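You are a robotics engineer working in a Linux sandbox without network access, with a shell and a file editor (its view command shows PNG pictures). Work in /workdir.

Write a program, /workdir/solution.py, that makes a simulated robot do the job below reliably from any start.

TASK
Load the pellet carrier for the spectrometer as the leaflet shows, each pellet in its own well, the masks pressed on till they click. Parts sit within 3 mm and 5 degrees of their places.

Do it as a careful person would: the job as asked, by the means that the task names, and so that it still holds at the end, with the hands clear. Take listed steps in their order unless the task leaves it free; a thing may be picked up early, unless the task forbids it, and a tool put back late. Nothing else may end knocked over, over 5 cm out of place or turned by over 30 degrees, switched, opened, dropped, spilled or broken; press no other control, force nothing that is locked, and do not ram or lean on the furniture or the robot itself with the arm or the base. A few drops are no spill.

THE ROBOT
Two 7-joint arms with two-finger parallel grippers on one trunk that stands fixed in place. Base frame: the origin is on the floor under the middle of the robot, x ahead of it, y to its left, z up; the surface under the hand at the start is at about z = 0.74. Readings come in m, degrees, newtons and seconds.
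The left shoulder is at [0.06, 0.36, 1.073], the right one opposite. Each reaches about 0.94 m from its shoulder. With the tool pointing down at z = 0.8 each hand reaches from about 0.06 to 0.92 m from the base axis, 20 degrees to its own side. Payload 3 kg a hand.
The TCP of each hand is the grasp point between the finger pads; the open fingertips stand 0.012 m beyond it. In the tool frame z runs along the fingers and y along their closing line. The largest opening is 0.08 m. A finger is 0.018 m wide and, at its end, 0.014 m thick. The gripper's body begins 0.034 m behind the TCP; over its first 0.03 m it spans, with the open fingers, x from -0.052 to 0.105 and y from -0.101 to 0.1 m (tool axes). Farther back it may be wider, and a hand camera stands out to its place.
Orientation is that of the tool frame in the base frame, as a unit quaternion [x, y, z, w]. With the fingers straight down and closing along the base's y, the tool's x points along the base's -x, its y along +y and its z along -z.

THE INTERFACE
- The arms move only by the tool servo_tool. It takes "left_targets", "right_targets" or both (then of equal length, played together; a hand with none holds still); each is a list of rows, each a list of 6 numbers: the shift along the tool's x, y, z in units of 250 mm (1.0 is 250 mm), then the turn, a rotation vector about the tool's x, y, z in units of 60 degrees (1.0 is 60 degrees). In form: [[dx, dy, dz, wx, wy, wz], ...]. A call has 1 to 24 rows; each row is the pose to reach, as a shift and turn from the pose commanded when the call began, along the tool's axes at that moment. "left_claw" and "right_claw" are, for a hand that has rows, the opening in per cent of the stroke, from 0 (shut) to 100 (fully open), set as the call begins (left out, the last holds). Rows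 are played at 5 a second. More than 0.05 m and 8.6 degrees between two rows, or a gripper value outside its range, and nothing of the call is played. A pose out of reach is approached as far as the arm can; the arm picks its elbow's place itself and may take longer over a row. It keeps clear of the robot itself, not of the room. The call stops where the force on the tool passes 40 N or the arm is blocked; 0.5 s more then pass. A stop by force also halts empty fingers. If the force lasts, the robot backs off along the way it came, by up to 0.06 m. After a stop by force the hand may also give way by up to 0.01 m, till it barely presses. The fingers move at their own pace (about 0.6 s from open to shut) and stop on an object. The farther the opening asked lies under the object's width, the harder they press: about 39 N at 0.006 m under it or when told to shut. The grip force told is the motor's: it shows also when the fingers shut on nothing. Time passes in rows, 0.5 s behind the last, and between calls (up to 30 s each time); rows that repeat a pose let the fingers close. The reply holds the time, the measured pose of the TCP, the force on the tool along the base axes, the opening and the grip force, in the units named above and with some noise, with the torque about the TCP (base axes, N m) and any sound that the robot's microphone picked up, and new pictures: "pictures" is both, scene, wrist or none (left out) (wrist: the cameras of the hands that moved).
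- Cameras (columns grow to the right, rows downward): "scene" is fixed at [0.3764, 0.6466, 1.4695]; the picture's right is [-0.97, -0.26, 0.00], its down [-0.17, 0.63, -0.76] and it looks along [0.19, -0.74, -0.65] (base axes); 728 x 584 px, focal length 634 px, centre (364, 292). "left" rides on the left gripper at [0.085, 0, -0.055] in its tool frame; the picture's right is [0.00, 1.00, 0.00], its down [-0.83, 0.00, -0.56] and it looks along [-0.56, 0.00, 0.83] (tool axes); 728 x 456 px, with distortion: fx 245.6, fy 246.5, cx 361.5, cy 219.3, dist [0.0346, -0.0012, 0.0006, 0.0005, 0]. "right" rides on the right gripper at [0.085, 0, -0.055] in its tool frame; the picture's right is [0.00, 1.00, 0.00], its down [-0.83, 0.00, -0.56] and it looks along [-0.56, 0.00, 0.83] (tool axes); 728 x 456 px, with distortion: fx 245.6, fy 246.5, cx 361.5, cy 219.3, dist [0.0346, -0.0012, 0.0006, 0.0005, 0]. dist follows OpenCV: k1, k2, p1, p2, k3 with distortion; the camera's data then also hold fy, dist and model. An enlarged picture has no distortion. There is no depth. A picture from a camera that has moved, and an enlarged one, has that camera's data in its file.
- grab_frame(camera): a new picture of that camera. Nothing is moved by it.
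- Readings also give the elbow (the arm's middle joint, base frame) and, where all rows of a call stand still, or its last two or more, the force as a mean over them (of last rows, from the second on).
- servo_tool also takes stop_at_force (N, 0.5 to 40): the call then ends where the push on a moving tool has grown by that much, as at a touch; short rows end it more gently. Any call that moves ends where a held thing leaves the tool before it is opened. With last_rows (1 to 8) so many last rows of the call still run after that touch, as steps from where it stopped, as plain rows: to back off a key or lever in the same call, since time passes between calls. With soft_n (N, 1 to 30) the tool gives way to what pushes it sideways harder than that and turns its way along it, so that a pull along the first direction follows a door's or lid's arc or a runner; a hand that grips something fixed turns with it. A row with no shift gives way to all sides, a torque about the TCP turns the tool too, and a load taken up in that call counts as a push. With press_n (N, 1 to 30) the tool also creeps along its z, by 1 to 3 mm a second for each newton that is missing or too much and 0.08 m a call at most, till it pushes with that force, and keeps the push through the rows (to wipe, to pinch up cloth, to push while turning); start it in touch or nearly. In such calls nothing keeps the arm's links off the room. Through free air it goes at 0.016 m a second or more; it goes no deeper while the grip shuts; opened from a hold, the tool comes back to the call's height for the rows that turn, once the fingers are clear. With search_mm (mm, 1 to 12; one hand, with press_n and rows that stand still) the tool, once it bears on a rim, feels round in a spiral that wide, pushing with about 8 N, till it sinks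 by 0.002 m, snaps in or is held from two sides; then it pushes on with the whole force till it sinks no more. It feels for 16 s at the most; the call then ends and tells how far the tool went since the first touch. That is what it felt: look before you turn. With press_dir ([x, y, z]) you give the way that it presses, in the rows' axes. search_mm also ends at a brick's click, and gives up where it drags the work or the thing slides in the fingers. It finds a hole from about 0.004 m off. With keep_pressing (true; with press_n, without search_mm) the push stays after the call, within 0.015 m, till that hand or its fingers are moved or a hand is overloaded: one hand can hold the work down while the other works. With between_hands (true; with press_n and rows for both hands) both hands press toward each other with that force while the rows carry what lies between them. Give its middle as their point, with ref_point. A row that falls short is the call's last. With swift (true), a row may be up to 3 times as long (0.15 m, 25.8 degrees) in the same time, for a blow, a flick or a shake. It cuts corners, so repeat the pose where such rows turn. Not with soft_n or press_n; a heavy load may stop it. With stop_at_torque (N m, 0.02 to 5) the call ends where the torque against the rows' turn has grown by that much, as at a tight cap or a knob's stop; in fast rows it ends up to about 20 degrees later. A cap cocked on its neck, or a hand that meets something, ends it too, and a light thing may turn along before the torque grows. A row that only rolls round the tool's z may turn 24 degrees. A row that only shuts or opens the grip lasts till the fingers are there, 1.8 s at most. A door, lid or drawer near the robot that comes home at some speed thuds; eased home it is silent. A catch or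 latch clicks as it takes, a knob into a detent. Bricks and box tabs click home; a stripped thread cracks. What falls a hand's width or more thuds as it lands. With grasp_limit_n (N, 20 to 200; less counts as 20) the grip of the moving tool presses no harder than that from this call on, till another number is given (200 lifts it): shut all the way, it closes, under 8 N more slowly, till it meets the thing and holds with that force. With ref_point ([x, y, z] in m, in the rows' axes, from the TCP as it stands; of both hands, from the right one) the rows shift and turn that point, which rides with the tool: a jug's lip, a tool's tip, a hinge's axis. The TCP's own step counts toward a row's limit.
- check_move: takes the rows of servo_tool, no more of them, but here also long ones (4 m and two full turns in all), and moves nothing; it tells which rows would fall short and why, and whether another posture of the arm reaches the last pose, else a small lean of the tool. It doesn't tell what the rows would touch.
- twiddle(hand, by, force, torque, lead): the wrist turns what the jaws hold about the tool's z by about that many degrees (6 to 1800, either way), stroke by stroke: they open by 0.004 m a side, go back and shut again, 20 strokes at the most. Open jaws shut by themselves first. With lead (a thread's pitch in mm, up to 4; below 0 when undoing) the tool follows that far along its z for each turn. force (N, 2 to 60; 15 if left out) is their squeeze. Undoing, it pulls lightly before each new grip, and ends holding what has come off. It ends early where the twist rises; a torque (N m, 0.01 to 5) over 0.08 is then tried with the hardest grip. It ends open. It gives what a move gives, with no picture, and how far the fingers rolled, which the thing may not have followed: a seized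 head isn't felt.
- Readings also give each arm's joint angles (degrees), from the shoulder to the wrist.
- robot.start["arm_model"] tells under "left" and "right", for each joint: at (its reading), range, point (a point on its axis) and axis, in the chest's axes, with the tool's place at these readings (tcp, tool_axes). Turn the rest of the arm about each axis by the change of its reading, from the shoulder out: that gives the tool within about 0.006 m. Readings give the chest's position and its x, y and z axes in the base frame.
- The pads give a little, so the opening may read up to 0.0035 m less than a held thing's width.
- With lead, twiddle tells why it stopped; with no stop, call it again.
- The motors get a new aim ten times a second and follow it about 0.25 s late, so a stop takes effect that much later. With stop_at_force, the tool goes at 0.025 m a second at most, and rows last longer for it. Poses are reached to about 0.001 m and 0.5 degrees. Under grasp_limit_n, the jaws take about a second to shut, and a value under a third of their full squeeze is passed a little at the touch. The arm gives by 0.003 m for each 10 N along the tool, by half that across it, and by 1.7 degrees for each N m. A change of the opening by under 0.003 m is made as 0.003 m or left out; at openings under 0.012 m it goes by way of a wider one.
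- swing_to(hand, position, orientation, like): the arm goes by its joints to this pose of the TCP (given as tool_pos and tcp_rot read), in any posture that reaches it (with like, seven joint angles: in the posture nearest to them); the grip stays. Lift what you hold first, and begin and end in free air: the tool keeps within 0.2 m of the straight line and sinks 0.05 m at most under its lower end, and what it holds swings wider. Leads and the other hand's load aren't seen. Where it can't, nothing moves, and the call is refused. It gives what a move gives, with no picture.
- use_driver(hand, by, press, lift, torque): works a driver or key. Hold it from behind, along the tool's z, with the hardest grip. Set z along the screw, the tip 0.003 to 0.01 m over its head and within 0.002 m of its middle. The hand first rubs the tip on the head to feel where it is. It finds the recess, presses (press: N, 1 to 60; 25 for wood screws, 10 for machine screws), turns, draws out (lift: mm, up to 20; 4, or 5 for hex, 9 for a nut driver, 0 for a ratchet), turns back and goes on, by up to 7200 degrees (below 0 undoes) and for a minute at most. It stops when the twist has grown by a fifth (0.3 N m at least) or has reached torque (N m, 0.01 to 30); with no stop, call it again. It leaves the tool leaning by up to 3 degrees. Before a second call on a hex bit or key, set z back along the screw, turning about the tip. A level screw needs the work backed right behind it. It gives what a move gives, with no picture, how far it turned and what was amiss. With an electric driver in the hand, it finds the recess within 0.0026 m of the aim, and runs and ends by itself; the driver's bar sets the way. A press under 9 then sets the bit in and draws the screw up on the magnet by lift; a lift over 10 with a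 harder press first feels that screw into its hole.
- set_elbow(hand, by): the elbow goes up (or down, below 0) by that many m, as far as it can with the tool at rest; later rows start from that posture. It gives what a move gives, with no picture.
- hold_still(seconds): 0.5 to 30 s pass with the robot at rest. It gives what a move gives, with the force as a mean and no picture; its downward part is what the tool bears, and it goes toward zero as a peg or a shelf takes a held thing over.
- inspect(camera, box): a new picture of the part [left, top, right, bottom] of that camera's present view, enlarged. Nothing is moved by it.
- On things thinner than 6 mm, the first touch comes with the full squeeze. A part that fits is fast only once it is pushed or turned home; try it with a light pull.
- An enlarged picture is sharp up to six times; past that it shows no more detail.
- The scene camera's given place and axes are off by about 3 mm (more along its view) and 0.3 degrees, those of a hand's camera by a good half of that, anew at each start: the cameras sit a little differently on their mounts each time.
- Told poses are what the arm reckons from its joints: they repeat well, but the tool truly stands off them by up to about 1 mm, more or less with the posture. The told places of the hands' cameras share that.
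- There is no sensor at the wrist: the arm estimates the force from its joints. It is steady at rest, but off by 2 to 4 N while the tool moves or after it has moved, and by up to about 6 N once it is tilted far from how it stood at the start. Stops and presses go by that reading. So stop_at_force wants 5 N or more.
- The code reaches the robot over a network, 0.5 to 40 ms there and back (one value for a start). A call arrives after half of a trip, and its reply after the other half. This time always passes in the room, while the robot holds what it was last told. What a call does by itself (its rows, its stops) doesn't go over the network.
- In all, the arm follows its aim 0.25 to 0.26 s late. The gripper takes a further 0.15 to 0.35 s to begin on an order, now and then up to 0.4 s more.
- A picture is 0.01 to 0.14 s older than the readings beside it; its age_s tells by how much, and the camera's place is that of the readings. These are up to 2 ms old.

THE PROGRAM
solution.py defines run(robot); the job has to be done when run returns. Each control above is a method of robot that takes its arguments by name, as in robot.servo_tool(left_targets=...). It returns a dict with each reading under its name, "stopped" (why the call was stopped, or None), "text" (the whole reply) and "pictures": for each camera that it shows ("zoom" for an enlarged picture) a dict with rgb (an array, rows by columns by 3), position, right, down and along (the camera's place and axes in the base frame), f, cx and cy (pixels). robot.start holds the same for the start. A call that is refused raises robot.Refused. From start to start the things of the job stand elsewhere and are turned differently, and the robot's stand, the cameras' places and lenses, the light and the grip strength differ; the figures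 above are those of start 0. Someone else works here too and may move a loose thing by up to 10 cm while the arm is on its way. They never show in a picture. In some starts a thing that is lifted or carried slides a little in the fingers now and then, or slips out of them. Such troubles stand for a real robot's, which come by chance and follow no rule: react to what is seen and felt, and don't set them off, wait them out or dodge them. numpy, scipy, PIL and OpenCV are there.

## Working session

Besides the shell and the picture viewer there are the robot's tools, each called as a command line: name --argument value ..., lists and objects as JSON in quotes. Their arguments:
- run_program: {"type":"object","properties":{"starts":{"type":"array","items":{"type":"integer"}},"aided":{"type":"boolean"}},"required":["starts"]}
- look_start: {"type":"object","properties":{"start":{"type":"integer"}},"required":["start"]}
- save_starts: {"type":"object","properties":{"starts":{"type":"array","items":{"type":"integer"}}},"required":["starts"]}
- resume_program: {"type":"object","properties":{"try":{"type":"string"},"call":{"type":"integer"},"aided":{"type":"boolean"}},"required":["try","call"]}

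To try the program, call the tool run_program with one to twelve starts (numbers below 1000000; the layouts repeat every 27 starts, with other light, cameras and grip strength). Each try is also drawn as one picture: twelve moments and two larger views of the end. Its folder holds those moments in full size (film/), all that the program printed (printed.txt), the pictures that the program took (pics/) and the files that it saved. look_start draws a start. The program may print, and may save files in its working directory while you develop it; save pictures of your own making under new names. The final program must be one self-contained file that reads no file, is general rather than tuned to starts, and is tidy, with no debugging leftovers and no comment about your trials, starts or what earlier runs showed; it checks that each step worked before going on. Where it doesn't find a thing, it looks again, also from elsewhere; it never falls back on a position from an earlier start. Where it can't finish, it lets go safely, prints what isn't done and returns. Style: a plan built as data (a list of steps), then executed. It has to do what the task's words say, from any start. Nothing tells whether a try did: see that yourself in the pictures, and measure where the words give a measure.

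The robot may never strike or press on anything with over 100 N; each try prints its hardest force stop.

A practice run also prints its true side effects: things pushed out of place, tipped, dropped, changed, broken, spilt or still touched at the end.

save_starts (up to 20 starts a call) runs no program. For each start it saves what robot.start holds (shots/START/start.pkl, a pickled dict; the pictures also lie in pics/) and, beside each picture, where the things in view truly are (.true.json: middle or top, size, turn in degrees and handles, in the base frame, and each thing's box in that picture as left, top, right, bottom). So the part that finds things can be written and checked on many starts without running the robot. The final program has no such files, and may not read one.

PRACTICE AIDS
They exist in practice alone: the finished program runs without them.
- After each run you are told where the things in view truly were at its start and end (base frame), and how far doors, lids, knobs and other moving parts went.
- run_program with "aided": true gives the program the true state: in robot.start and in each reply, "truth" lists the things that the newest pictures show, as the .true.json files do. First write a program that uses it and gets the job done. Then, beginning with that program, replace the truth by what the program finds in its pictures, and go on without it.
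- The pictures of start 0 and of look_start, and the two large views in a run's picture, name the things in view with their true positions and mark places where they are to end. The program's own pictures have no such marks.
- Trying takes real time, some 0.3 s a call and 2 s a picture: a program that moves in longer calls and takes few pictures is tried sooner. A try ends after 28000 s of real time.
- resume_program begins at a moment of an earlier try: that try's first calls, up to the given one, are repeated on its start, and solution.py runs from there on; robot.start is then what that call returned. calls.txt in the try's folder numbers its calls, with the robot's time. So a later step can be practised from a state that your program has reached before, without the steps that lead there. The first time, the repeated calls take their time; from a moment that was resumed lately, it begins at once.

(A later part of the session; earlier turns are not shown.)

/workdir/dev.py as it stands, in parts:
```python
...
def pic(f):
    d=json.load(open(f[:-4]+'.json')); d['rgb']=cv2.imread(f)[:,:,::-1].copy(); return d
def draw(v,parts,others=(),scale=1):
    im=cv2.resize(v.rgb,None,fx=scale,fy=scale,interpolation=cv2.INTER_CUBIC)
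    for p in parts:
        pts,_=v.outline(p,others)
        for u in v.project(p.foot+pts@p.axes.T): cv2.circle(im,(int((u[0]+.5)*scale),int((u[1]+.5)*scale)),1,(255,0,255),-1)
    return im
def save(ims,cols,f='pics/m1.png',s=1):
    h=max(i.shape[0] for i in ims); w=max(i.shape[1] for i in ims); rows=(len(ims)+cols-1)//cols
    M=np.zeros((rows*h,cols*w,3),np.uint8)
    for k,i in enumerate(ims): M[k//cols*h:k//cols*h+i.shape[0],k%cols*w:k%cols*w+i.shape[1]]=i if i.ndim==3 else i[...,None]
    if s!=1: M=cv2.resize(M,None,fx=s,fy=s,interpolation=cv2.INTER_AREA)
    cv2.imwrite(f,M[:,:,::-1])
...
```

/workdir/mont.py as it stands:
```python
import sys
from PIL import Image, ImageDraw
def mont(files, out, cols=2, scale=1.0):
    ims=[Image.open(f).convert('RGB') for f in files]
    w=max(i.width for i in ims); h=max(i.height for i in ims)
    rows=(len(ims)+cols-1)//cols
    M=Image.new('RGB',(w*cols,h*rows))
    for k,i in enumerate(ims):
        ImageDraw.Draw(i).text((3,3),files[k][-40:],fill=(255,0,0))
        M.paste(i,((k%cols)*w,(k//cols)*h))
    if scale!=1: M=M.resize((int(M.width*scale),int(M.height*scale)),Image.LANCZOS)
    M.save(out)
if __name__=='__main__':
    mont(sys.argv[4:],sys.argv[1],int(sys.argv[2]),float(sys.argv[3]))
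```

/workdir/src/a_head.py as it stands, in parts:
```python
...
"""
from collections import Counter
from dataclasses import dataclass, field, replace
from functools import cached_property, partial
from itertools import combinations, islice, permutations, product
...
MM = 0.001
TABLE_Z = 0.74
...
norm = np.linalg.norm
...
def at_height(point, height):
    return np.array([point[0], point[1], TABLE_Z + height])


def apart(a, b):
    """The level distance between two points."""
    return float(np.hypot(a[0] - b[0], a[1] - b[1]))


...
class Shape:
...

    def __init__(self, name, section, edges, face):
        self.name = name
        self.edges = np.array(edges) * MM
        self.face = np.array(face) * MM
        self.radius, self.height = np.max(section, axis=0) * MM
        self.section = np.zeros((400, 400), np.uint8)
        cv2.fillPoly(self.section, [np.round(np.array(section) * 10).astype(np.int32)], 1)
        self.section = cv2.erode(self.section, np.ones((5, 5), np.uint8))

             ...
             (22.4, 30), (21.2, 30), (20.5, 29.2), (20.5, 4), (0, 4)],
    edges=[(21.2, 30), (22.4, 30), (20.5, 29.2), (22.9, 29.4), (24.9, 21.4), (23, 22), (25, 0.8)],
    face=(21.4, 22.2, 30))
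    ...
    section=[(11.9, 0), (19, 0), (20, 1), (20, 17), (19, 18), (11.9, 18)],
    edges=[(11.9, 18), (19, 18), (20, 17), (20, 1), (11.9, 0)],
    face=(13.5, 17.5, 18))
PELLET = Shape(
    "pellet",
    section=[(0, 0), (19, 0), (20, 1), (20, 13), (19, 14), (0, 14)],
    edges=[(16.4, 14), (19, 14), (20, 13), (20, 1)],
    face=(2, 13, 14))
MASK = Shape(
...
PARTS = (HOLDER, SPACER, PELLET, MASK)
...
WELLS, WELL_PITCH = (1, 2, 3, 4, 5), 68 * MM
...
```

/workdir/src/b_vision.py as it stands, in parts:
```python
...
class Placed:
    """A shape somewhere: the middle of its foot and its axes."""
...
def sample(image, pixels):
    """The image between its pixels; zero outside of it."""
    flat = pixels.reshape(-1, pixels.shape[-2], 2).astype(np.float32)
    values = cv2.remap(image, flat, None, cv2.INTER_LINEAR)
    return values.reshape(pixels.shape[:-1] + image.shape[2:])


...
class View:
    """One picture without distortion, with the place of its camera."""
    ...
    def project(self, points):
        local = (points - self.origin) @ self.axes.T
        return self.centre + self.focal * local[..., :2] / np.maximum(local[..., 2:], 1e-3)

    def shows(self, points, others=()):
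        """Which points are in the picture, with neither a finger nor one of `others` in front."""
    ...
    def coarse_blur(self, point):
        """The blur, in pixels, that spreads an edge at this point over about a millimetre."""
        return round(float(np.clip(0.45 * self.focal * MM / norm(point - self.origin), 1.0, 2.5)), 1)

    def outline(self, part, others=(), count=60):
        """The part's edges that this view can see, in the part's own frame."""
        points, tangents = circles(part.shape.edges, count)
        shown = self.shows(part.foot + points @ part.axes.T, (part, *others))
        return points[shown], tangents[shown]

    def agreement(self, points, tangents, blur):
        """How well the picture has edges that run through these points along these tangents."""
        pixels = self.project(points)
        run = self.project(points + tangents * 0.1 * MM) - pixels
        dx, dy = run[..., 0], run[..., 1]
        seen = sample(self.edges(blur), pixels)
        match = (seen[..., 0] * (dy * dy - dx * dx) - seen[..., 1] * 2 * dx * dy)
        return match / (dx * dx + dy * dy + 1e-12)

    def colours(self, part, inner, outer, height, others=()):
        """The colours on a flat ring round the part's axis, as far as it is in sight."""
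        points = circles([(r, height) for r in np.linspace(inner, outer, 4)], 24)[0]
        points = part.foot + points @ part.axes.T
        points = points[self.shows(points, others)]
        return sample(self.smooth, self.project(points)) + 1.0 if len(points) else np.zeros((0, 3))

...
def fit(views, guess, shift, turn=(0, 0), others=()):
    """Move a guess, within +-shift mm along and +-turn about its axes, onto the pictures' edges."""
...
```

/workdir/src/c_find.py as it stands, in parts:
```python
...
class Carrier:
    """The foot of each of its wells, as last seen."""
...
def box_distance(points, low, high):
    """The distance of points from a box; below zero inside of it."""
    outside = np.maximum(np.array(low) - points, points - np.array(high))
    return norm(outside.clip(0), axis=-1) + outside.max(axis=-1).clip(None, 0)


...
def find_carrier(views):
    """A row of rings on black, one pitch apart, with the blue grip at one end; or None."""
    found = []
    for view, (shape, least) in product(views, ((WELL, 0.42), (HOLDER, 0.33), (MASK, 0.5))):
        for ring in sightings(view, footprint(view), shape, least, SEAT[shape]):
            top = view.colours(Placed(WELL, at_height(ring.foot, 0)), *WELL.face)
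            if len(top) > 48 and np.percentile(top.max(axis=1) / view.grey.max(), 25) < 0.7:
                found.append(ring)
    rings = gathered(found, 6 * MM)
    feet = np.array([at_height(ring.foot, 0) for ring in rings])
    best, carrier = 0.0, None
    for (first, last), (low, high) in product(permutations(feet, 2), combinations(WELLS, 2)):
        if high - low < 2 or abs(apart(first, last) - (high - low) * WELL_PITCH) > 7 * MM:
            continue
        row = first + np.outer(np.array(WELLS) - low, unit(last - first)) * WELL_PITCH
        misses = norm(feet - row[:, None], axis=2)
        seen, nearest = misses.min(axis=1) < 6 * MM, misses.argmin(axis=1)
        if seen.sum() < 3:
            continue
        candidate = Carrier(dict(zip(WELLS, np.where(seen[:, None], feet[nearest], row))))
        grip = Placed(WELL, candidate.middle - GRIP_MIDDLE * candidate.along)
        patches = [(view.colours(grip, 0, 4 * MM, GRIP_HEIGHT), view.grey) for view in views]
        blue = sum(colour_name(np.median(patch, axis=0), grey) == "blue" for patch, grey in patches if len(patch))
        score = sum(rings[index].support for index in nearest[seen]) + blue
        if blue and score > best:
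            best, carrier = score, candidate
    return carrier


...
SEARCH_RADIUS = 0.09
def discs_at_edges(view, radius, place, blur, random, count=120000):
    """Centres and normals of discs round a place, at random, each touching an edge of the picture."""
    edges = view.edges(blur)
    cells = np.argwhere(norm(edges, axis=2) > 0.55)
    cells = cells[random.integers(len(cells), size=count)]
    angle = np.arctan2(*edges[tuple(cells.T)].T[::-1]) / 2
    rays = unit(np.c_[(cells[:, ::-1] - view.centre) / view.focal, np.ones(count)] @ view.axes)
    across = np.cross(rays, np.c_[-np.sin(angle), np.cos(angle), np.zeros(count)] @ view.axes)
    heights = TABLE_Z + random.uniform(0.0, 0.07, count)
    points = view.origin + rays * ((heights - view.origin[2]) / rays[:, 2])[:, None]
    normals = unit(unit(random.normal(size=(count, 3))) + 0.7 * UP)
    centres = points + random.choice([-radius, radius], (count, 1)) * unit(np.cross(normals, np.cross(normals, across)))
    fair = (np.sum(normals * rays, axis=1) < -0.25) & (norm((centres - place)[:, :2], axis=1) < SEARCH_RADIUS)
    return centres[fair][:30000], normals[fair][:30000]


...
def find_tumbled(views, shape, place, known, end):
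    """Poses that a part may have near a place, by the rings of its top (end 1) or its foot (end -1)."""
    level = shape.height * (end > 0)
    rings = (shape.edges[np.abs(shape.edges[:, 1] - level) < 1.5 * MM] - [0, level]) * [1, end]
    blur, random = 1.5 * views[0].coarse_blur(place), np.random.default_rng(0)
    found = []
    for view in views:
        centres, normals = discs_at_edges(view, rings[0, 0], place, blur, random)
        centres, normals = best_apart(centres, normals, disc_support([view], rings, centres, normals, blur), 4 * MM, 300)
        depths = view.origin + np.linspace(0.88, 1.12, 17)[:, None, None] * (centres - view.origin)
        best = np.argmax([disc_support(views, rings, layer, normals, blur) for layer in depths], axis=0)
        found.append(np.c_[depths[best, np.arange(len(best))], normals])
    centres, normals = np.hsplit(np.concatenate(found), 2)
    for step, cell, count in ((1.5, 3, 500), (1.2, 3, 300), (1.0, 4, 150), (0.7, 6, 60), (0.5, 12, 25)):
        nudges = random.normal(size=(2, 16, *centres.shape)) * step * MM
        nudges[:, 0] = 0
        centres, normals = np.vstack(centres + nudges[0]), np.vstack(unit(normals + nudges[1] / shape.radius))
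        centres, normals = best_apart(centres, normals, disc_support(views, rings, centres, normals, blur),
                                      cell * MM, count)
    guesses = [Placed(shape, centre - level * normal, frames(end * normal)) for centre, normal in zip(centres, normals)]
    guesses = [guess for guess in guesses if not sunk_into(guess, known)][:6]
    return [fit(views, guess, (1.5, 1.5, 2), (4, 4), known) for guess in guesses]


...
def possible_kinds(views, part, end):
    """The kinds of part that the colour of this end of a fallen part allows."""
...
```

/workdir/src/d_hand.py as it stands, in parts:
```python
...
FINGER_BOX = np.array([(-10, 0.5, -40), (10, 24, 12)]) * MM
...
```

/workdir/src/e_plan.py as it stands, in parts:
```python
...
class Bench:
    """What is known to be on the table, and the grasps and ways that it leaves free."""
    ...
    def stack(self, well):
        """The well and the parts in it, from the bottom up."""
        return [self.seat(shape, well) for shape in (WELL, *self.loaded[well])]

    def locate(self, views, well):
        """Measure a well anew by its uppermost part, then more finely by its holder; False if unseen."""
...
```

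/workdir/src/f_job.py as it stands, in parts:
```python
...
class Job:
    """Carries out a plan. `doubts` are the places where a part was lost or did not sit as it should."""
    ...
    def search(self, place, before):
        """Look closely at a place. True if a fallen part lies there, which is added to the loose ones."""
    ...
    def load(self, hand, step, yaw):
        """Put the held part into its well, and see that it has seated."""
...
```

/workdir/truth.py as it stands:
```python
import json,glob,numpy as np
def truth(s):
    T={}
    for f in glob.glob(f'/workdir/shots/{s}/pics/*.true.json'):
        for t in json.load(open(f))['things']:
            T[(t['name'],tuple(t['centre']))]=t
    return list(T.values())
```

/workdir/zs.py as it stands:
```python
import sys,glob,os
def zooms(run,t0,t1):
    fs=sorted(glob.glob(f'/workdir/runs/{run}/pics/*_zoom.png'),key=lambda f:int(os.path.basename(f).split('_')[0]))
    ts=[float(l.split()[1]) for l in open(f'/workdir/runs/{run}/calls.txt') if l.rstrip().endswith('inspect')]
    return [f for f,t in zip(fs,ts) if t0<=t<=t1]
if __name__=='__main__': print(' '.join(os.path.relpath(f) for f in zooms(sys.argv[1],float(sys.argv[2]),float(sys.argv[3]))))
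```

run_program --starts '[5,6]'

```text
start 5: the program crashed; ended at 92 s after 48 calls; force stops 0; side effects: none; picture: runs/019_start5/film.png
truly, at the start (base frame, m): pellet carrier middle [0.58, -0.002, 0.757], turned -91.0 degrees; steel holder middle [0.442, 0.073, 0.755], turned -151.0 degrees; spacer ring middle [0.552, 0.295, 0.749], turned 150.0 degrees; iron ore pellet middle [0.784, -0.039, 0.747], turned 105.0 degrees; steel holder middle [0.477, 0.334, 0.755], turned -4.0 degrees; spacer ring middle [0.685, -0.032, 0.749], turned 48.0 degrees; limestone pellet middle [0.696, -0.21, 0.747], turned -80.0 degrees; steel holder middle [0.465, 0.201, 0.755], turned 106.0 degrees; spacer ring middle [0.816, 0.278, 0.749], turned 107.0 degrees; bauxite pellet middle [0.458, -0.101, 0.747], turned 126.0 degrees; steel holder middle [0.909, 0.249, 0.755], turned -46.0 degrees; spacer ring middle [0.735, 0.261, 0.749], turned 68.0 degrees; manganese ore pellet middle [0.785, -0.2, 0.747], turned -81.0 degrees; steel holder middle [0.762, 0.102, 0.755], turned -81.0 degrees; spacer ring middle [0.677, 0.114, 0.749], turned -63.0 degrees; copper ore pellet middle [0.695, -0.108, 0.747], turned -78.0 degrees
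truly, at the end (base frame, m): pellet carrier middle [0.58, -0.002, 0.757], turned -91.0 degrees; steel holder middle [0.442, 0.073, 0.755], turned -151.0 degrees; spacer ring middle [0.552, 0.295, 0.749], turned 150.0 degrees; iron ore pellet middle [0.784, -0.039, 0.747], turned 105.0 degrees; steel holder middle [0.477, 0.334, 0.755], turned -4.0 degrees; spacer ring middle [0.685, -0.032, 0.749], turned 48.0 degrees; limestone pellet middle [0.696, -0.21, 0.747], turned -80.0 degrees; steel holder middle [0.465, 0.201, 0.755], turned 106.0 degrees; spacer ring middle [0.816, 0.278, 0.749], turned 107.0 degrees; bauxite pellet middle [0.458, -0.101, 0.747], turned 126.0 degrees; steel holder middle [0.909, 0.249, 0.755], turned -46.0 degrees; spacer ring middle [0.735, 0.261, 0.749], turned 68.0 degrees; manganese ore pellet middle [0.785, -0.2, 0.747], turned -81.0 degrees; steel holder middle [0.762, 0.102, 0.755], turned -81.0 degrees; spacer ring middle [0.677, 0.114, 0.749], turned -63.0 degrees; copper ore pellet middle [0.735, -0.17, 0.747], turned -80.0 degrees
Traceback (most recent call last):
  File "solution.py", line 1594, in run
    finally: Job.release=rel
                         ^^^
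UnboundLocalError: cannot access local variable 'rel' where it is not associated with a value

start 6: the program ran to its end; ended at 342 s after 171 calls; force stops 0; side effects: none; picture: runs/019_start6/film.png
truly, at the start (base frame, m): pellet carrier middle [0.643, -0.046, 0.757], turned -90.0 degrees; steel holder middle [0.468, 0.151, 0.755], turned -18.0 degrees; spacer ring middle [0.81, 0.106, 0.749], turned -12.0 degrees; iron ore pellet middle [0.846, -0.113, 0.747], turned -101.0 degrees; steel holder middle [0.52, 0.298, 0.755], turned 38.0 degrees; spacer ring middle [0.868, 0.203, 0.749], turned 143.0 degrees; limestone pellet middle [0.482, -0.34, 0.747], turned 140.0 degrees; steel holder middle [0.618, 0.197, 0.755], turned -117.0 degrees; spacer ring middle [0.76, 0.31, 0.749], turned -100.0 degrees; bauxite pellet middle [0.764, 0.02, 0.747], turned 14.0 degrees; steel holder middle [0.603, 0.29, 0.755], turned 13.0 degrees; spacer ring middle [0.84, 0.035, 0.749], turned -23.0 degrees; manganese ore pellet middle [0.944, -0.333, 0.747], turned 166.0 degrees; steel holder middle [0.74, -0.149, 0.755], turned -10.0 degrees; spacer ring middle [0.515, 0.034, 0.749], turned 51.0 degrees; copper ore pellet middle [0.553, -0.089, 0.747], turned 170.0 degrees
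truly, at the end (base frame, m): pellet carrier middle [0.643, -0.046, 0.757], turned -90.0 degrees; steel holder middle [0.467, 0.148, 0.755], turned -109.0 degrees; spacer ring middle [0.81, 0.106, 0.749], turned -12.0 degrees; iron ore pellet middle [0.846, -0.113, 0.747], turned -101.0 degrees; steel holder middle [0.52, 0.298, 0.755], turned 38.0 degrees; spacer ring middle [0.868, 0.203, 0.749], turned 143.0 degrees; limestone pellet middle [0.504, -0.356, 0.747], turned -174.0 degrees; steel holder middle [0.618, 0.197, 0.755], turned -117.0 degrees; spacer ring middle [0.445, 0.239, 0.76], turned 43.0 degrees; bauxite pellet middle [0.764, 0.02, 0.747], turned 14.0 degrees; steel holder middle [0.603, 0.29, 0.755], turned 13.0 degrees; spacer ring middle [0.84, 0.035, 0.749], turned -23.0 degrees; manganese ore pellet middle [0.944, -0.333, 0.747], turned 166.0 degrees; steel holder middle [0.74, -0.149, 0.755], turned -10.0 degrees; spacer ring middle [0.515, 0.034, 0.749], turned 51.0 degrees; copper ore pellet middle [0.553, -0.089, 0.747], turned 170.0 degrees
```

```bash
cd /workdir && grep -E "WHEEL|FAIL|SURVEY" runs/019_start6/log.txt | cut -c1-150; python - <<'E'
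import pickle,sys
sys.path.insert(0,'/workdir')
from zs import zooms
from PIL import Image
from mont import mont
D=pickle.load(open('runs/019_start6/flips.pkl','rb')); fs=[]
for d in D:
    z=zooms('019_start6',d['t0']+0.7,d['t1']+0.6); print(d['label'],len(z))
    for k,f in enumerate(z[:4]):
        im=Image.open(f); w,h=im.size; im.crop((w//2-130,h//2-110,w//2+130,h//2+110)).save(f'/tmp/c{len(fs)}.png'); fs.append(f'/tmp/c{len(fs)}.png')
mont(fs,'/tmp/m.png',8,0.75)
E
```

```text
 127.0 WHEEL holder 0.47 [459.9, 141.9, 24.6] 90.20944404972414
 186.2 FAIL black Setback('the fingers did not get down round the pellet')
 227.4 WHEEL white 0.48 [484.0, -351.3, 18.8] 94.7557860344044
 316.5 WHEEL spacer 0.53 [444.2, 238.2, 20.6] 89.85667459636777
 342.2 SURVEY 316.5 342.2
holder wheel 4
holder flipped 4
white wheel 4
white flipped 4
spacer wheel 4
```

View /tmp/m.png

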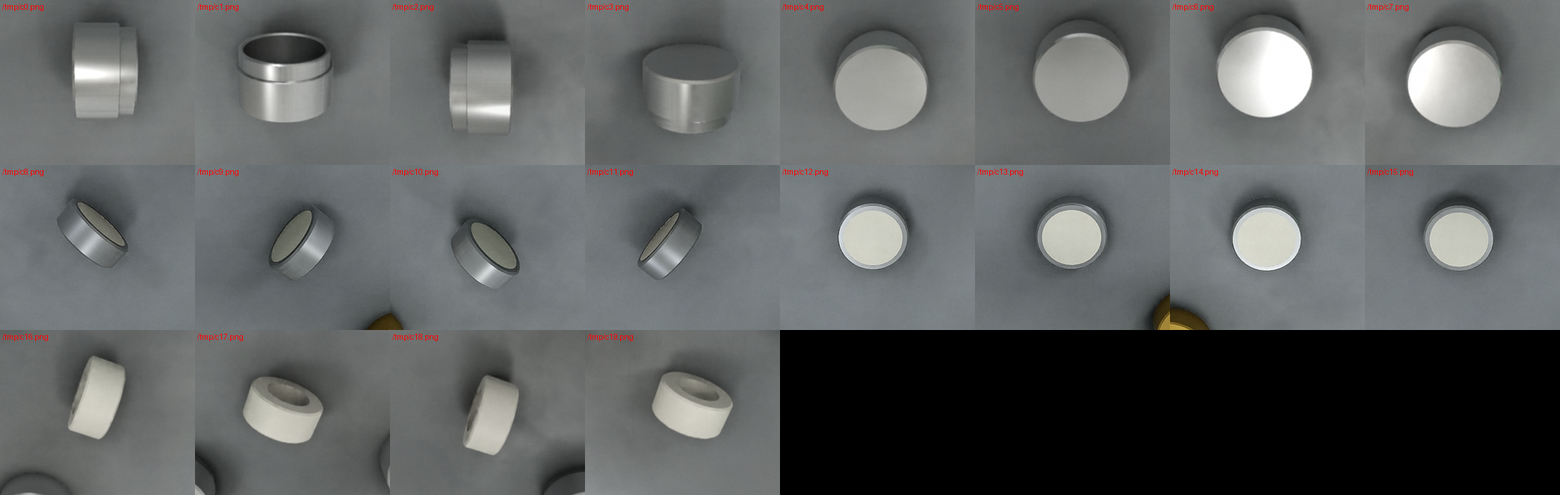

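```bash
cd /workdir
grep -B7 "FAIL black" runs/019_start6/log.txt | sed 's/, /,/g' | cut -c1-200
```

```text
 159.0    go l [0.47,0.14,0.89] -38 0 q [-10,5,38,145,-5,31,-6]
 162.4    go l [0.47,0.14,0.89] -128 0 q [-21,6,48,145,-8,31,-94]
 165.6    go l [0.47,0.14,0.89] -218 0 q [-34,8,60,145,-13,32,-181]
 165.6 c84 grip stray pellet [944.3,-336.3,14.0] lean 180 right yaw 207 tilt 50 aside 1 raised 0.0000 risk 66.8
 183.4    go r [0.95,-0.35,0.83] 207 50 q [-29,92,62,50,-51,19,-205]
 186.2    c90 r 17 err [-1.8,0.9,28.8] at [943.4,-352.8,47.9] F [-0.6,2.3,2.3] gap 79.7 {'right hand out of reach,app': 'row 11 (row 11: joint 2,7 at its end (1 is at the shoulder); short by'}
 186.2 SETBACK grip Setback('the fingers did not get down round the pellet')
 186.2 FAIL black Setback('the fingers did not get down round the pellet')
```

```bash
cd /workdir && python - <<'E'
p='src/a_head.py'; s=open(p).read()
s=s.replace('''    def __init__(self, name, section, edges, face):
        self.name = name
''','''    def __init__(self, name, section, edges, face, reversible=False):
        self.name, self.reversible = name, reversible
''')
s=s.replace("""(24.9, 21.4), (23, 22), (25, 0.8)],""","""(24.9, 21.4), (23, 22), (25, 0.8), (24.2, 0)],""")
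s=s.replace("""(20, 1), (11.9, 0)],
    face=(13.5, 17.5, 18))""","""(20, 1), (19, 0), (11.9, 0)],
    face=(13.5, 17.5, 18), reversible=True)""")
s=s.replace("""(20, 13), (20, 1)],
    face=(2, 13, 14))""","""(20, 13), (20, 1), (19, 0), (16.4, 0)],
    face=(2, 13, 14), reversible=True)""")
open(p,'w').write(s)
E
cat > cs.py <<'E'
from dev import *
from zs import zooms
import pickle
SH={s.name:s for s in PARTS}
def mkview(f,mount,grey,gap=0.08):
    p=pic(f); r,d,a=(np.array(p[k]) for k in ('right','down','along'))
    axes=np.array([-0.829*d-0.559*a,r,-0.559*d+0.829*a]).T; position=np.array(p['position'])-axes@[0.085,0,-0.055]
    def hides(points,eye):
        rays=(np.linspace(points,eye,60)-position)@axes; rays[...,1]=np.abs(rays[...,1])-gap/2
        return (box_distance(rays,*FINGER_BOX)<0).any(axis=0)
    return View(p,mount,hides,grey)
def cases():
    out=[]
    for f in sorted(glob.glob('cases/*.pkl')): out+=pickle.load(open(f,'rb'))
    for f in sorted(glob.glob('runs/*/flips.pkl')):
        run=f.split('/')[1]
        for d in pickle.load(open(f,'rb')):
            out.append(dict(d,run=run,t=d['t0'],files=zooms(run,d['t0']+0.7,d['t1']+0.6),missing={d['label'].split()[0]:1},loaded={w:[] for w in WELLS},res=d['label']))
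    return out
def setup(c):
    vs=[mkview(f,c['mount'],c['grey']) for f in c['files']]; place=at_height(c['place'],0.025)
    job=Job.__new__(Job); b=job.bench=Bench(); b.carrier=Carrier(dict(c['wells']))
    b.loaded={w:[SH[n] for n in v] for w,v in c['loaded'].items()}
    b.loose=[Placed(SH[n],f,kind='x') for n,f in c['loose']]
    near=[p for p in b.loose if apart(p.foot,place)<SEARCH_RADIUS-0.015]; checked=[fit(vs,p,(6,6,1)) for p in near]
    b.loose=[p for p in b.loose if p not in near]+[p for p in checked if p.support>0.5]
    for w,foot in list(b.carrier.wells.items()):
        if apart(foot,place)<SEARCH_RADIUS: b.locate(vs,w)
    known=[p for p in b.loose+[p for w in WELLS for p in b.stack(w)] if apart(p.foot,place)<SEARCH_RADIUS+0.07]
    return vs,place,job,known,checked
mm=lambda p:np.round((p-[0,0,TABLE_Z])*1e3).astype(int).tolist()
E
cat > t21.py <<'E'
from cs import *
C=cases(); print(len(C))
for c in C:
    if (c['run']=='017_start27' and 1180<c['t']<1210) or c['run']=='019_start6':
        vs,place,job,known,ch=setup(c); k=list(c['missing'])[0]; sh=SH.get(k,PELLET)
        for end in (1,) if sh.reversible else (1,-1):
            t=time.time(); R=sorted(find_tumbled(vs,sh,place,known,end),key=lambda p:-p.support)
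            print(c['run'],c['t'],c['res'],end,'%.0fs'%(time.time()-t),*['| %.2f %s %.0f %s'%(p.support,mm(p.middle),p.lean,possible_kinds(vs,p,end)) for p in R[:2]])
E
python t21.py
```

```text
138
017_start27 1186.5 None 1 2s | 0.38 [613, -233, 36] 9 ['grey']
019_start6 105.7 holder wheel 1 4s | 0.46 [460, 142, 25] 90 ['holder'] | 0.46 [460, 142, 24] 90 ['holder']
019_start6 105.7 holder wheel -1 2s | 0.36 [460, 140, 25] 92 ['holder'] | 0.21 [463, 144, 24] 86 ['holder']
019_start6 150.2 holder flipped 1 4s | 0.31 [467, 147, 19] 14 ['holder'] | 0.31 [467, 148, 19] 13 ['holder']
019_start6 150.2 holder flipped -1 2s | 0.66 [467, 148, 14] 179 ['holder'] | 0.36 [466, 150, 19] 168 ['holder']
019_start6 212.3 white wheel 1 3s | 0.51 [484, -351, 19] 86 ['white'] | 0.24 [483, -351, 24] 82 ['white']
019_start6 251.3 white flipped 1 3s | 0.58 [505, -356, 7] 0 ['white'] | 0.34 [505, -355, 10] 28 ['white']
019_start6 302.1 spacer wheel 1 3s | 0.56 [444, 238, 21] 90 ['spacer'] | 0.56 [444, 238, 21] 90 ['spacer']
```

```bash
cd /workdir && python - <<'E'
p='src/b_vision.py'; s=open(p).read()
s=s.replace('''    def agreement(self, points, tangents, blur):
        """How well the picture has edges that run through these points along these tangents."""
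        pixels = self.project(points)
        run = self.project(points + tangents * 0.1 * MM) - pixels
        dx, dy = run[..., 0], run[..., 1]
        seen = sample(self.edges(blur), pixels)
        match = (seen[..., 0] * (dy * dy - dx * dx) - seen[..., 1] * 2 * dx * dy)
        return match / (dx * dx + dy * dy + 1e-12)
''','''    def expected(self, points, tangents):
        """The pixels of edges through these points along these tangents, and their values in an edge field."""
        pixels = self.project(points)
        dx, dy = np.moveaxis(self.project(points + tangents * 0.1 * MM) - pixels, -1, 0)
        return pixels, np.stack([dy * dy - dx * dx, -2 * dx * dy], axis=-1) / (dx * dx + dy * dy + 1e-12)[..., None]

    def agreement(self, points, tangents, blur):
        """How well the picture has edges that run through these points along these tangents."""
        pixels, values = self.expected(points, tangents)
        return np.einsum("...k,...k", sample(self.edges(blur), pixels), values)

    def without(self, things, blur):
        """A copy of this view that lacks, at this blur, the edges which these things account for."""
        edges, drawn = self.edges(blur), np.zeros_like(self.edges(blur))
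        for thing in things:
            points, tangents = self.outline(thing, [other for other in things if apart(other.foot, thing.foot) < 0.01], 120)
            for pixel, value in zip(*self.expected(thing.foot + points @ thing.axes.T, tangents @ thing.axes.T)):
                cv2.circle(drawn, np.round(pixel).astype(int).tolist(), round(2 * blur), value.tolist(), -1)
        view = copy(self)
        view.fields = {blur: edges * (np.sum(edges * drawn, axis=2) < 0.8 * norm(edges, axis=2))[..., None]}
        return view
''')
open(p,'w').write(s)
p='src/a_head.py'; s=open(p).read()
s=s.replace("from collections import Counter\n","from collections import Counter\nfrom copy import copy\n")
open(p,'w').write(s)
p='src/c_find.py'; s=open(p).read()
s=s.replace("""    found = []
    for view in views:
        centres, normals = discs_at_edges(""","""    found, whole, views = [], views, [view.without(known, blur) for view in views]
    for view in views:
        centres, normals = discs_at_edges(""")
s=s.replace("return [fit(views, guess, (1.5, 1.5, 2), (4, 4), known) for guess in guesses]","return [fit(whole, guess, (1.5, 1.5, 2), (4, 4), known) for guess in guesses]")
open(p,'w').write(s)
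E
cat > t22.py <<'E'
from cs import *
C=cases()
c=[c for c in C if c['run']=='017_start27' and 1180<c['t']<1210][0]
vs,place,job,known,ch=setup(c)
t=time.time(); R=sorted(find_tumbled(vs,PELLET,place,known,1),key=lambda p:-p.support)
print('%.0fs'%(time.time()-t),*['| %.2f %s %.0f %s'%(p.support,mm(p.middle),p.lean,possible_kinds(vs,p,1)) for p in R[:4]])
blur=1.5*vs[0].coarse_blur(place); print(blur)
save([draw(v,R[:1],known) for v in vs[:2]]+[np.uint8(255*norm(v.without(known,blur).edges(blur),axis=2).clip(0,1)) for v in vs[:2]],2,'/tmp/m.png',0.8)
E
python t22.py
```

```text
4s | 0.50 [582, -198, 41] 90 ['black'] | 0.50 [582, -198, 41] 90 ['black'] | 0.20 [583, -198, 36] 95 ['black'] | 0.20 [581, -198, 46] 88 ['black']
1.6500000000000001
```

View /tmp/m.png

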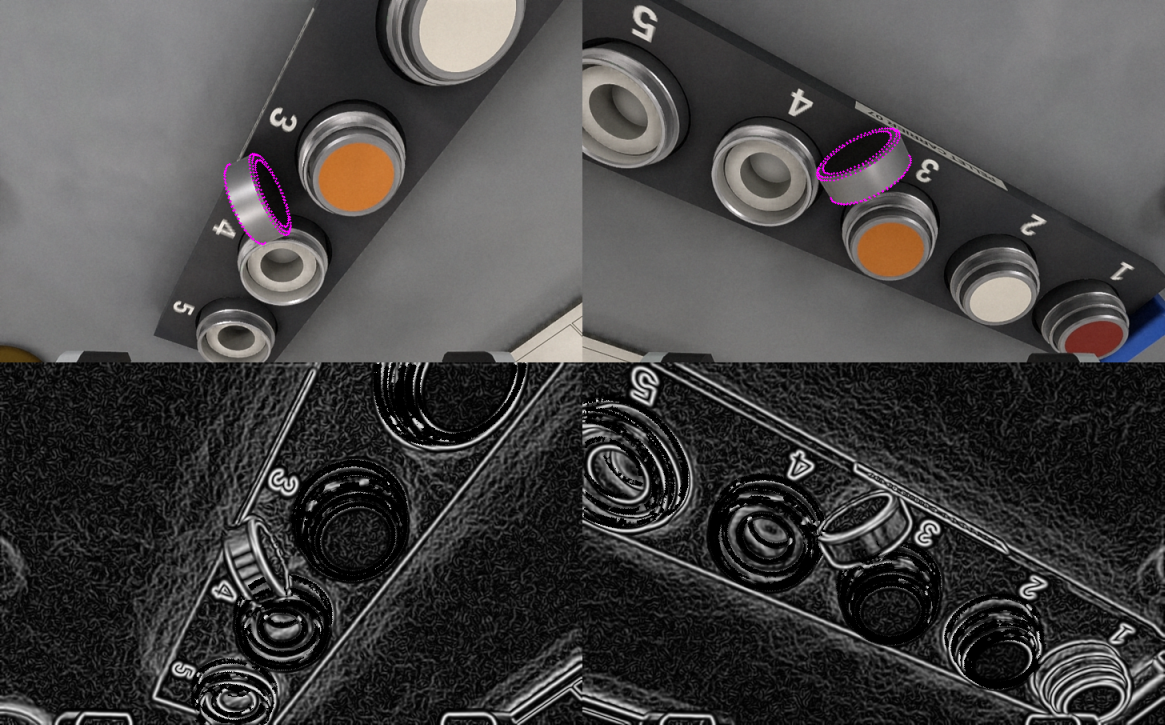

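```bash
cd /workdir && python - <<'E'
p='src/b_vision.py'; s=open(p).read()
s=s.replace('''    flat = pixels.reshape(-1, pixels.shape[-2], 2).astype(np.float32)
    values = cv2.remap(image, flat, None, cv2.INTER_LINEAR)
    return values.reshape(pixels.shape[:-1] + image.shape[2:])
''','''    shape = pixels.shape[:-1] + image.shape[2:]
    if not pixels.size:
        return np.zeros(shape)
    flat = pixels.reshape(-1, pixels.shape[-2], 2).astype(np.float32)
    return cv2.remap(image, flat, None, cv2.INTER_LINEAR).reshape(shape)
''')
s=s.replace('''        points = points[self.shows(points, others)]
        return sample(self.smooth, self.project(points)) + 1.0 if len(points) else np.zeros((0, 3))''','''        return sample(self.smooth, self.project(points[self.shows(points, others)])) + 1.0''')
open(p,'w').write(s)
p='src/c_find.py'; s=open(p).read()
s=s.replace('''    cells = np.argwhere(norm(edges, axis=2) > 0.55)
''','''    strength = norm(edges, axis=2)
    cells = np.argwhere(strength >= min(0.55, strength.max()))
''')
open(p,'w').write(s)
E
cat > t25.py <<'E'
from cs import *
c=cases()[0]; vs,place,job,known,ch=setup(c)
for v in vs: v.rgb[:]=100; v.fields={}
print(find_tumbled(vs,PELLET,place,known,1)[:0], len(find_tumbled(vs,PELLET,place+[0.5,0,0],known,1)))
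E
python t25.py && (time python t23.py; python t24.py)
```

```text
[] 0
1 014_start3 234.3 {} None -> | 0.49 holder 1 [495, 50, 15] 1 ['holder']
17 014_start4 485.7 {} None -> | 0.50 holder 1 [547, 56, 16] 1 ['holder']
55 017_start12 810.9 {'black': 1} black [597.9, 83.8, 37.2] lean 175 sup 0.54 -> | 0.22 pellet 1 [586, 123, 26] 104 ['blue']
59 017_start12 1234.8 {'black': 1} black [596.4, 82.8, 37.5] lean 171 sup 0.55 -> | 0.24 pellet 1 [599, 124, 30] 110 ['blue']
63 017_start12 1500.6 {} None -> | 0.46 pellet 1 [561, 79, 32] 5 ['black']
67 017_start12 1923.5 {'mask': 1} None -> | 0.43 mask 1 [556, 122, 35] 130 []
71 017_start12 2104.8 {} None -> | 0.39 mask 1 [515, 77, 27] 119 []
72 017_start12 2243.8 {} None -> | 0.72 mask -1 [670, 43, 9] 180 ['mask']
73 017_start12 2316.8 {} None -> | 0.72 mask -1 [670, 43, 9] 180 ['mask']
74 017_start12 2447.7 {} None -> | 0.74 mask -1 [670, 43, 9] 180 ['mask']
75 017_start12 2647.0 {} None -> | 0.75 mask -1 [670, 43, 9] 180 ['mask']
88 017_start27 140.4 {'black': 1} black [726.1, -351.0, 6.5] lean 0 sup 0.62 -> | 0.25 pellet 1 [652, -298, 19] 100 ['black']
99 017_start27 1186.5 {'black': 1} None -> | 0.50 pellet 1 [582, -198, 41] 90 ['black']
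100 017_start27 1229.5 {'black': 1} None -> | 0.41 pellet 1 [581, -199, 42] 91 ['black']
102 017_start27 1273.6 {'black': 1} None -> | 0.39 pellet 1 [582, -600, 6] 1 ['orange']
103 017_start27 1297.8 {'black': 1} None -> | 0.38 pellet 1 [582, -600, 6] 3 ['orange']
113 017_start28 570.6 {} None -> | 0.36 spacer 1 [592, 74, 20] 120 []
125 017_start28 1647.0 {} None -> | 0.78 mask -1 [712, 33, 6] 180 ['mask']
127 017_start28 1830.3 {} None -> | 0.74 mask -1 [666, -120, 8] 180 ['mask']
128 017_start28 1920.0 {} None -> | 0.77 mask -1 [713, 33, 7] 180 ['mask']
132 017_start28 2293.9 {} None -> | 0.77 mask -1 [712, 33, 7] 180 ['mask']
133 019_start6 105.7 {'holder': 1} holder wheel -> | 0.46 holder 1 [460, 142, 25] 90 ['holder']
134 019_start6 150.2 {'holder': 1} holder flipped -> | 0.66 holder -1 [467, 148, 15] 179 ['holder']
135 019_start6 212.3 {'white': 1} white wheel -> | 0.51 pellet 1 [484, -351, 19] 85 ['white']
136 019_start6 251.3 {'white': 1} white flipped -> | 0.58 pellet 1 [505, -356, 7] 0 ['white']
137 019_start6 302.1 {'spacer': 1} spacer wheel -> | 0.56 spacer 1 [444, 238, 21] 90 ['spacer']
good 41 [(0.43, 'p'), (0.48, 'h'), (0.49, 'h'), (0.49, 'm'), (0.5, 'm'), (0.51, 'h'), (0.51, 'h'), (0.51, 'h'), (0.52, 'h'), (0.53, 'h'), (0.53, 'h'), (0.53, 'h')]
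neg 71 [0.28, 0.28, 0.29, 0.3, 0.3, 0.3, 0.33, 0.33, 0.34, 0.34]
holder [0.15, 0.48, 0.5, 0.5, 0.5, 0.51, 0.52, 0.52, 0.53, 0.53, 0.53, 0.54, 0.54, 0.55] 14
spacer [0.59, 0.63, 0.63, 0.65, 0.66, 0.67, 0.67, 0.67, 0.67, 0.68, 0.68, 0.68, 0.68, 0.69] 19
pellet [0.53, 0.57, 0.58, 0.59, 0.6, 0.61, 0.61, 0.62, 0.62, 0.63, 0.63, 0.65, 0.66, 0.66] 19
mask [0.42, 0.42, 0.43, 0.44, 0.44, 0.44, 0.44, 0.45, 0.45, 0.64, 0.65, 0.65, 0.66, 0.69] 15
real	7m2.817s
user	13m13.734s
sys	0m37.368s
```

```bash
cd /workdir && cat > /tmp/su.py <<'E'
import re,glob,numpy as np,ast
from collections import defaultdict
G=defaultdict(list)
for f in sorted(glob.glob('runs/01[3-7]_start*/log.txt')):
    ctx=None;k=0
    for l in open(f):
        m=re.search(r'c\d+ (grip|load|search|take_stock|set_down) ',l)
        if m: ctx=m[1];k=0
        m=re.search(r'fit \S+ x1 (\w+) sup (\S+) .* at (.*)',l)
        if m:
            k+=1; key=ctx if ctx!='load' else 'well' if k<=2 else 'held' if k<=4 else 'after'
            G[(m[1],key)].append(float(m[2]))
for k,a in sorted(G.items()): print(k,len(a),'med',np.median(a),sorted(a)[:14] if k!=('mask','grip') else sorted(a)[:45])
E
python /tmp/su.py
```

```text
('holder', 'after') 45 med 0.61 [0.48, 0.51, 0.52, 0.54, 0.57, 0.57, 0.58, 0.58, 0.58, 0.58, 0.59, 0.59, 0.59, 0.59]
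('holder', 'grip') 188 med 0.59 [0.03, 0.06, 0.47, 0.48, 0.48, 0.48, 0.48, 0.49, 0.49, 0.5, 0.5, 0.5, 0.51, 0.51]
('holder', 'held') 124 med 0.55 [0.46, 0.47, 0.48, 0.49, 0.49, 0.49, 0.5, 0.5, 0.5, 0.5, 0.5, 0.51, 0.51, 0.51]
('holder', 'well') 270 med 0.56 [0.4, 0.49, 0.49, 0.49, 0.49, 0.5, 0.5, 0.5, 0.51, 0.51, 0.51, 0.51, 0.51, 0.51]
('mask', 'after') 45 med 0.63 [0.52, 0.52, 0.55, 0.55, 0.57, 0.58, 0.58, 0.59, 0.59, 0.59, 0.6, 0.6, 0.6, 0.6]
('mask', 'grip') 183 med 0.6 [0.06, 0.22, 0.23, 0.24, 0.25, 0.25, 0.25, 0.26, 0.26, 0.26, 0.26, 0.26, 0.26, 0.26, 0.26, 0.27, 0.27, 0.27, 0.28, 0.29, 0.29, 0.29, 0.29, 0.29, 0.29, 0.29, 0.29, 0.29, 0.3, 0.3, 0.31, 0.32, 0.46, 0.51, 0.51, 0.52, 0.54, 0.55, 0.55, 0.55, 0.55, 0.55, 0.55, 0.55, 0.56]
('mask', 'held') 128 med 0.56 [0.46, 0.46, 0.48, 0.48, 0.48, 0.49, 0.49, 0.49, 0.49, 0.5, 0.5, 0.51, 0.51, 0.51]
('mask', 'well') 21 med 0.51 [0.43, 0.47, 0.48, 0.48, 0.48, 0.49, 0.5, 0.5, 0.51, 0.51, 0.51, 0.52, 0.52, 0.52]
('pellet', 'after') 47 med 0.64 [0.53, 0.54, 0.57, 0.57, 0.58, 0.59, 0.6, 0.6, 0.6, 0.6, 0.6, 0.61, 0.61, 0.62]
('pellet', 'grip') 182 med 0.69 [0.4, 0.48, 0.51, 0.52, 0.56, 0.57, 0.58, 0.58, 0.58, 0.59, 0.59, 0.6, 0.6, 0.6]
('pellet', 'held') 132 med 0.63 [0.5, 0.53, 0.53, 0.53, 0.54, 0.54, 0.54, 0.55, 0.55, 0.55, 0.56, 0.56, 0.57, 0.57]
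('pellet', 'well') 63 med 0.63 [0.53, 0.54, 0.55, 0.55, 0.55, 0.56, 0.57, 0.57, 0.59, 0.6, 0.6, 0.6, 0.61, 0.61]
('spacer', 'after') 50 med 0.72 [0.66, 0.66, 0.67, 0.67, 0.67, 0.68, 0.68, 0.68, 0.68, 0.69, 0.69, 0.69, 0.69, 0.7]
('spacer', 'grip') 186 med 0.71 [0.04, 0.54, 0.58, 0.59, 0.6, 0.61, 0.61, 0.61, 0.62, 0.62, 0.63, 0.63, 0.63, 0.63]
('spacer', 'held') 140 med 0.6 [0.49, 0.5, 0.51, 0.51, 0.51, 0.54, 0.54, 0.54, 0.54, 0.55, 0.55, 0.55, 0.55, 0.55]
('spacer', 'well') 66 med 0.7 [0.55, 0.57, 0.57, 0.57, 0.58, 0.59, 0.59, 0.59, 0.59, 0.59, 0.6, 0.6, 0.61, 0.61]
('well', 'after') 4 med 0.59 [0.58, 0.58, 0.6, 0.6]
('well', 'take_stock') 112 med 0.58 [0.35, 0.4, 0.42, 0.42, 0.44, 0.45, 0.47, 0.49, 0.49, 0.5, 0.51, 0.51, 0.51, 0.52]
('well', 'well') 104 med 0.56 [0.45, 0.46, 0.46, 0.47, 0.47, 0.47, 0.48, 0.48, 0.48, 0.49, 0.5, 0.5, 0.51, 0.51]
```

```bash
cd /workdir && grep -E "x1 (well sup 0.(3|4[0-4])|pellet sup 0.4|holder sup 0.4[0-5])" runs/01[3-7]_start*/log.txt | sed 's/, /,/g' | cut -c6-140; grep -h calib runs/01[3-7]_start*/log.txt | awk '{print $NF}' | sort -n | tail -5 | tr '\n' ' '
```

```text
013_start10/log.txt:  50.4    fit p28 x1 well sup 0.44 d [1.1,-1.2,-2.5] lean 0.0 at [597.5,131.3,-2.5]
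013_start10/log.txt: 804.0    fit p498 x1 holder sup 0.40 d [0.6,0.6,-2.0] lean 0.0 at [597.3,133.3,7.0]
014_start8/log.txt:  42.1    fit p24 x1 well sup 0.42 d [5.1,-1.8,-4.0] lean 0.0 at [598.0,230.7,-4.0]
014_start8/log.txt:  46.4    fit p26 x1 well sup 0.42 d [3.9,-1.4,-4.0] lean 0.0 at [596.8,231.1,-4.0]
014_start8/log.txt:  49.8    fit p28 x1 well sup 0.40 d [4.2,-1.0,-4.0] lean 0.0 at [597.2,231.5,-4.0]
014_start8/log.txt:  53.1    fit p30 x1 well sup 0.35 d [5.2,-1.2,-4.0] lean 0.0 at [598.2,231.3,-4.0]
014_start8/log.txt: 885.0    fit p513 x1 pellet sup 0.48 d [-0.1,-0.2,-1.5] lean 0.0 at [451.5,-11.8,-1.5]
017_start12/log.txt:1370.5    fit p747 x1 pellet sup 0.40 d [0.0,-0.0,0.4] lean 0.0 at [496.3,88.2,-0.6]
1.4 1.5 1.5 1.9 2.2 
```

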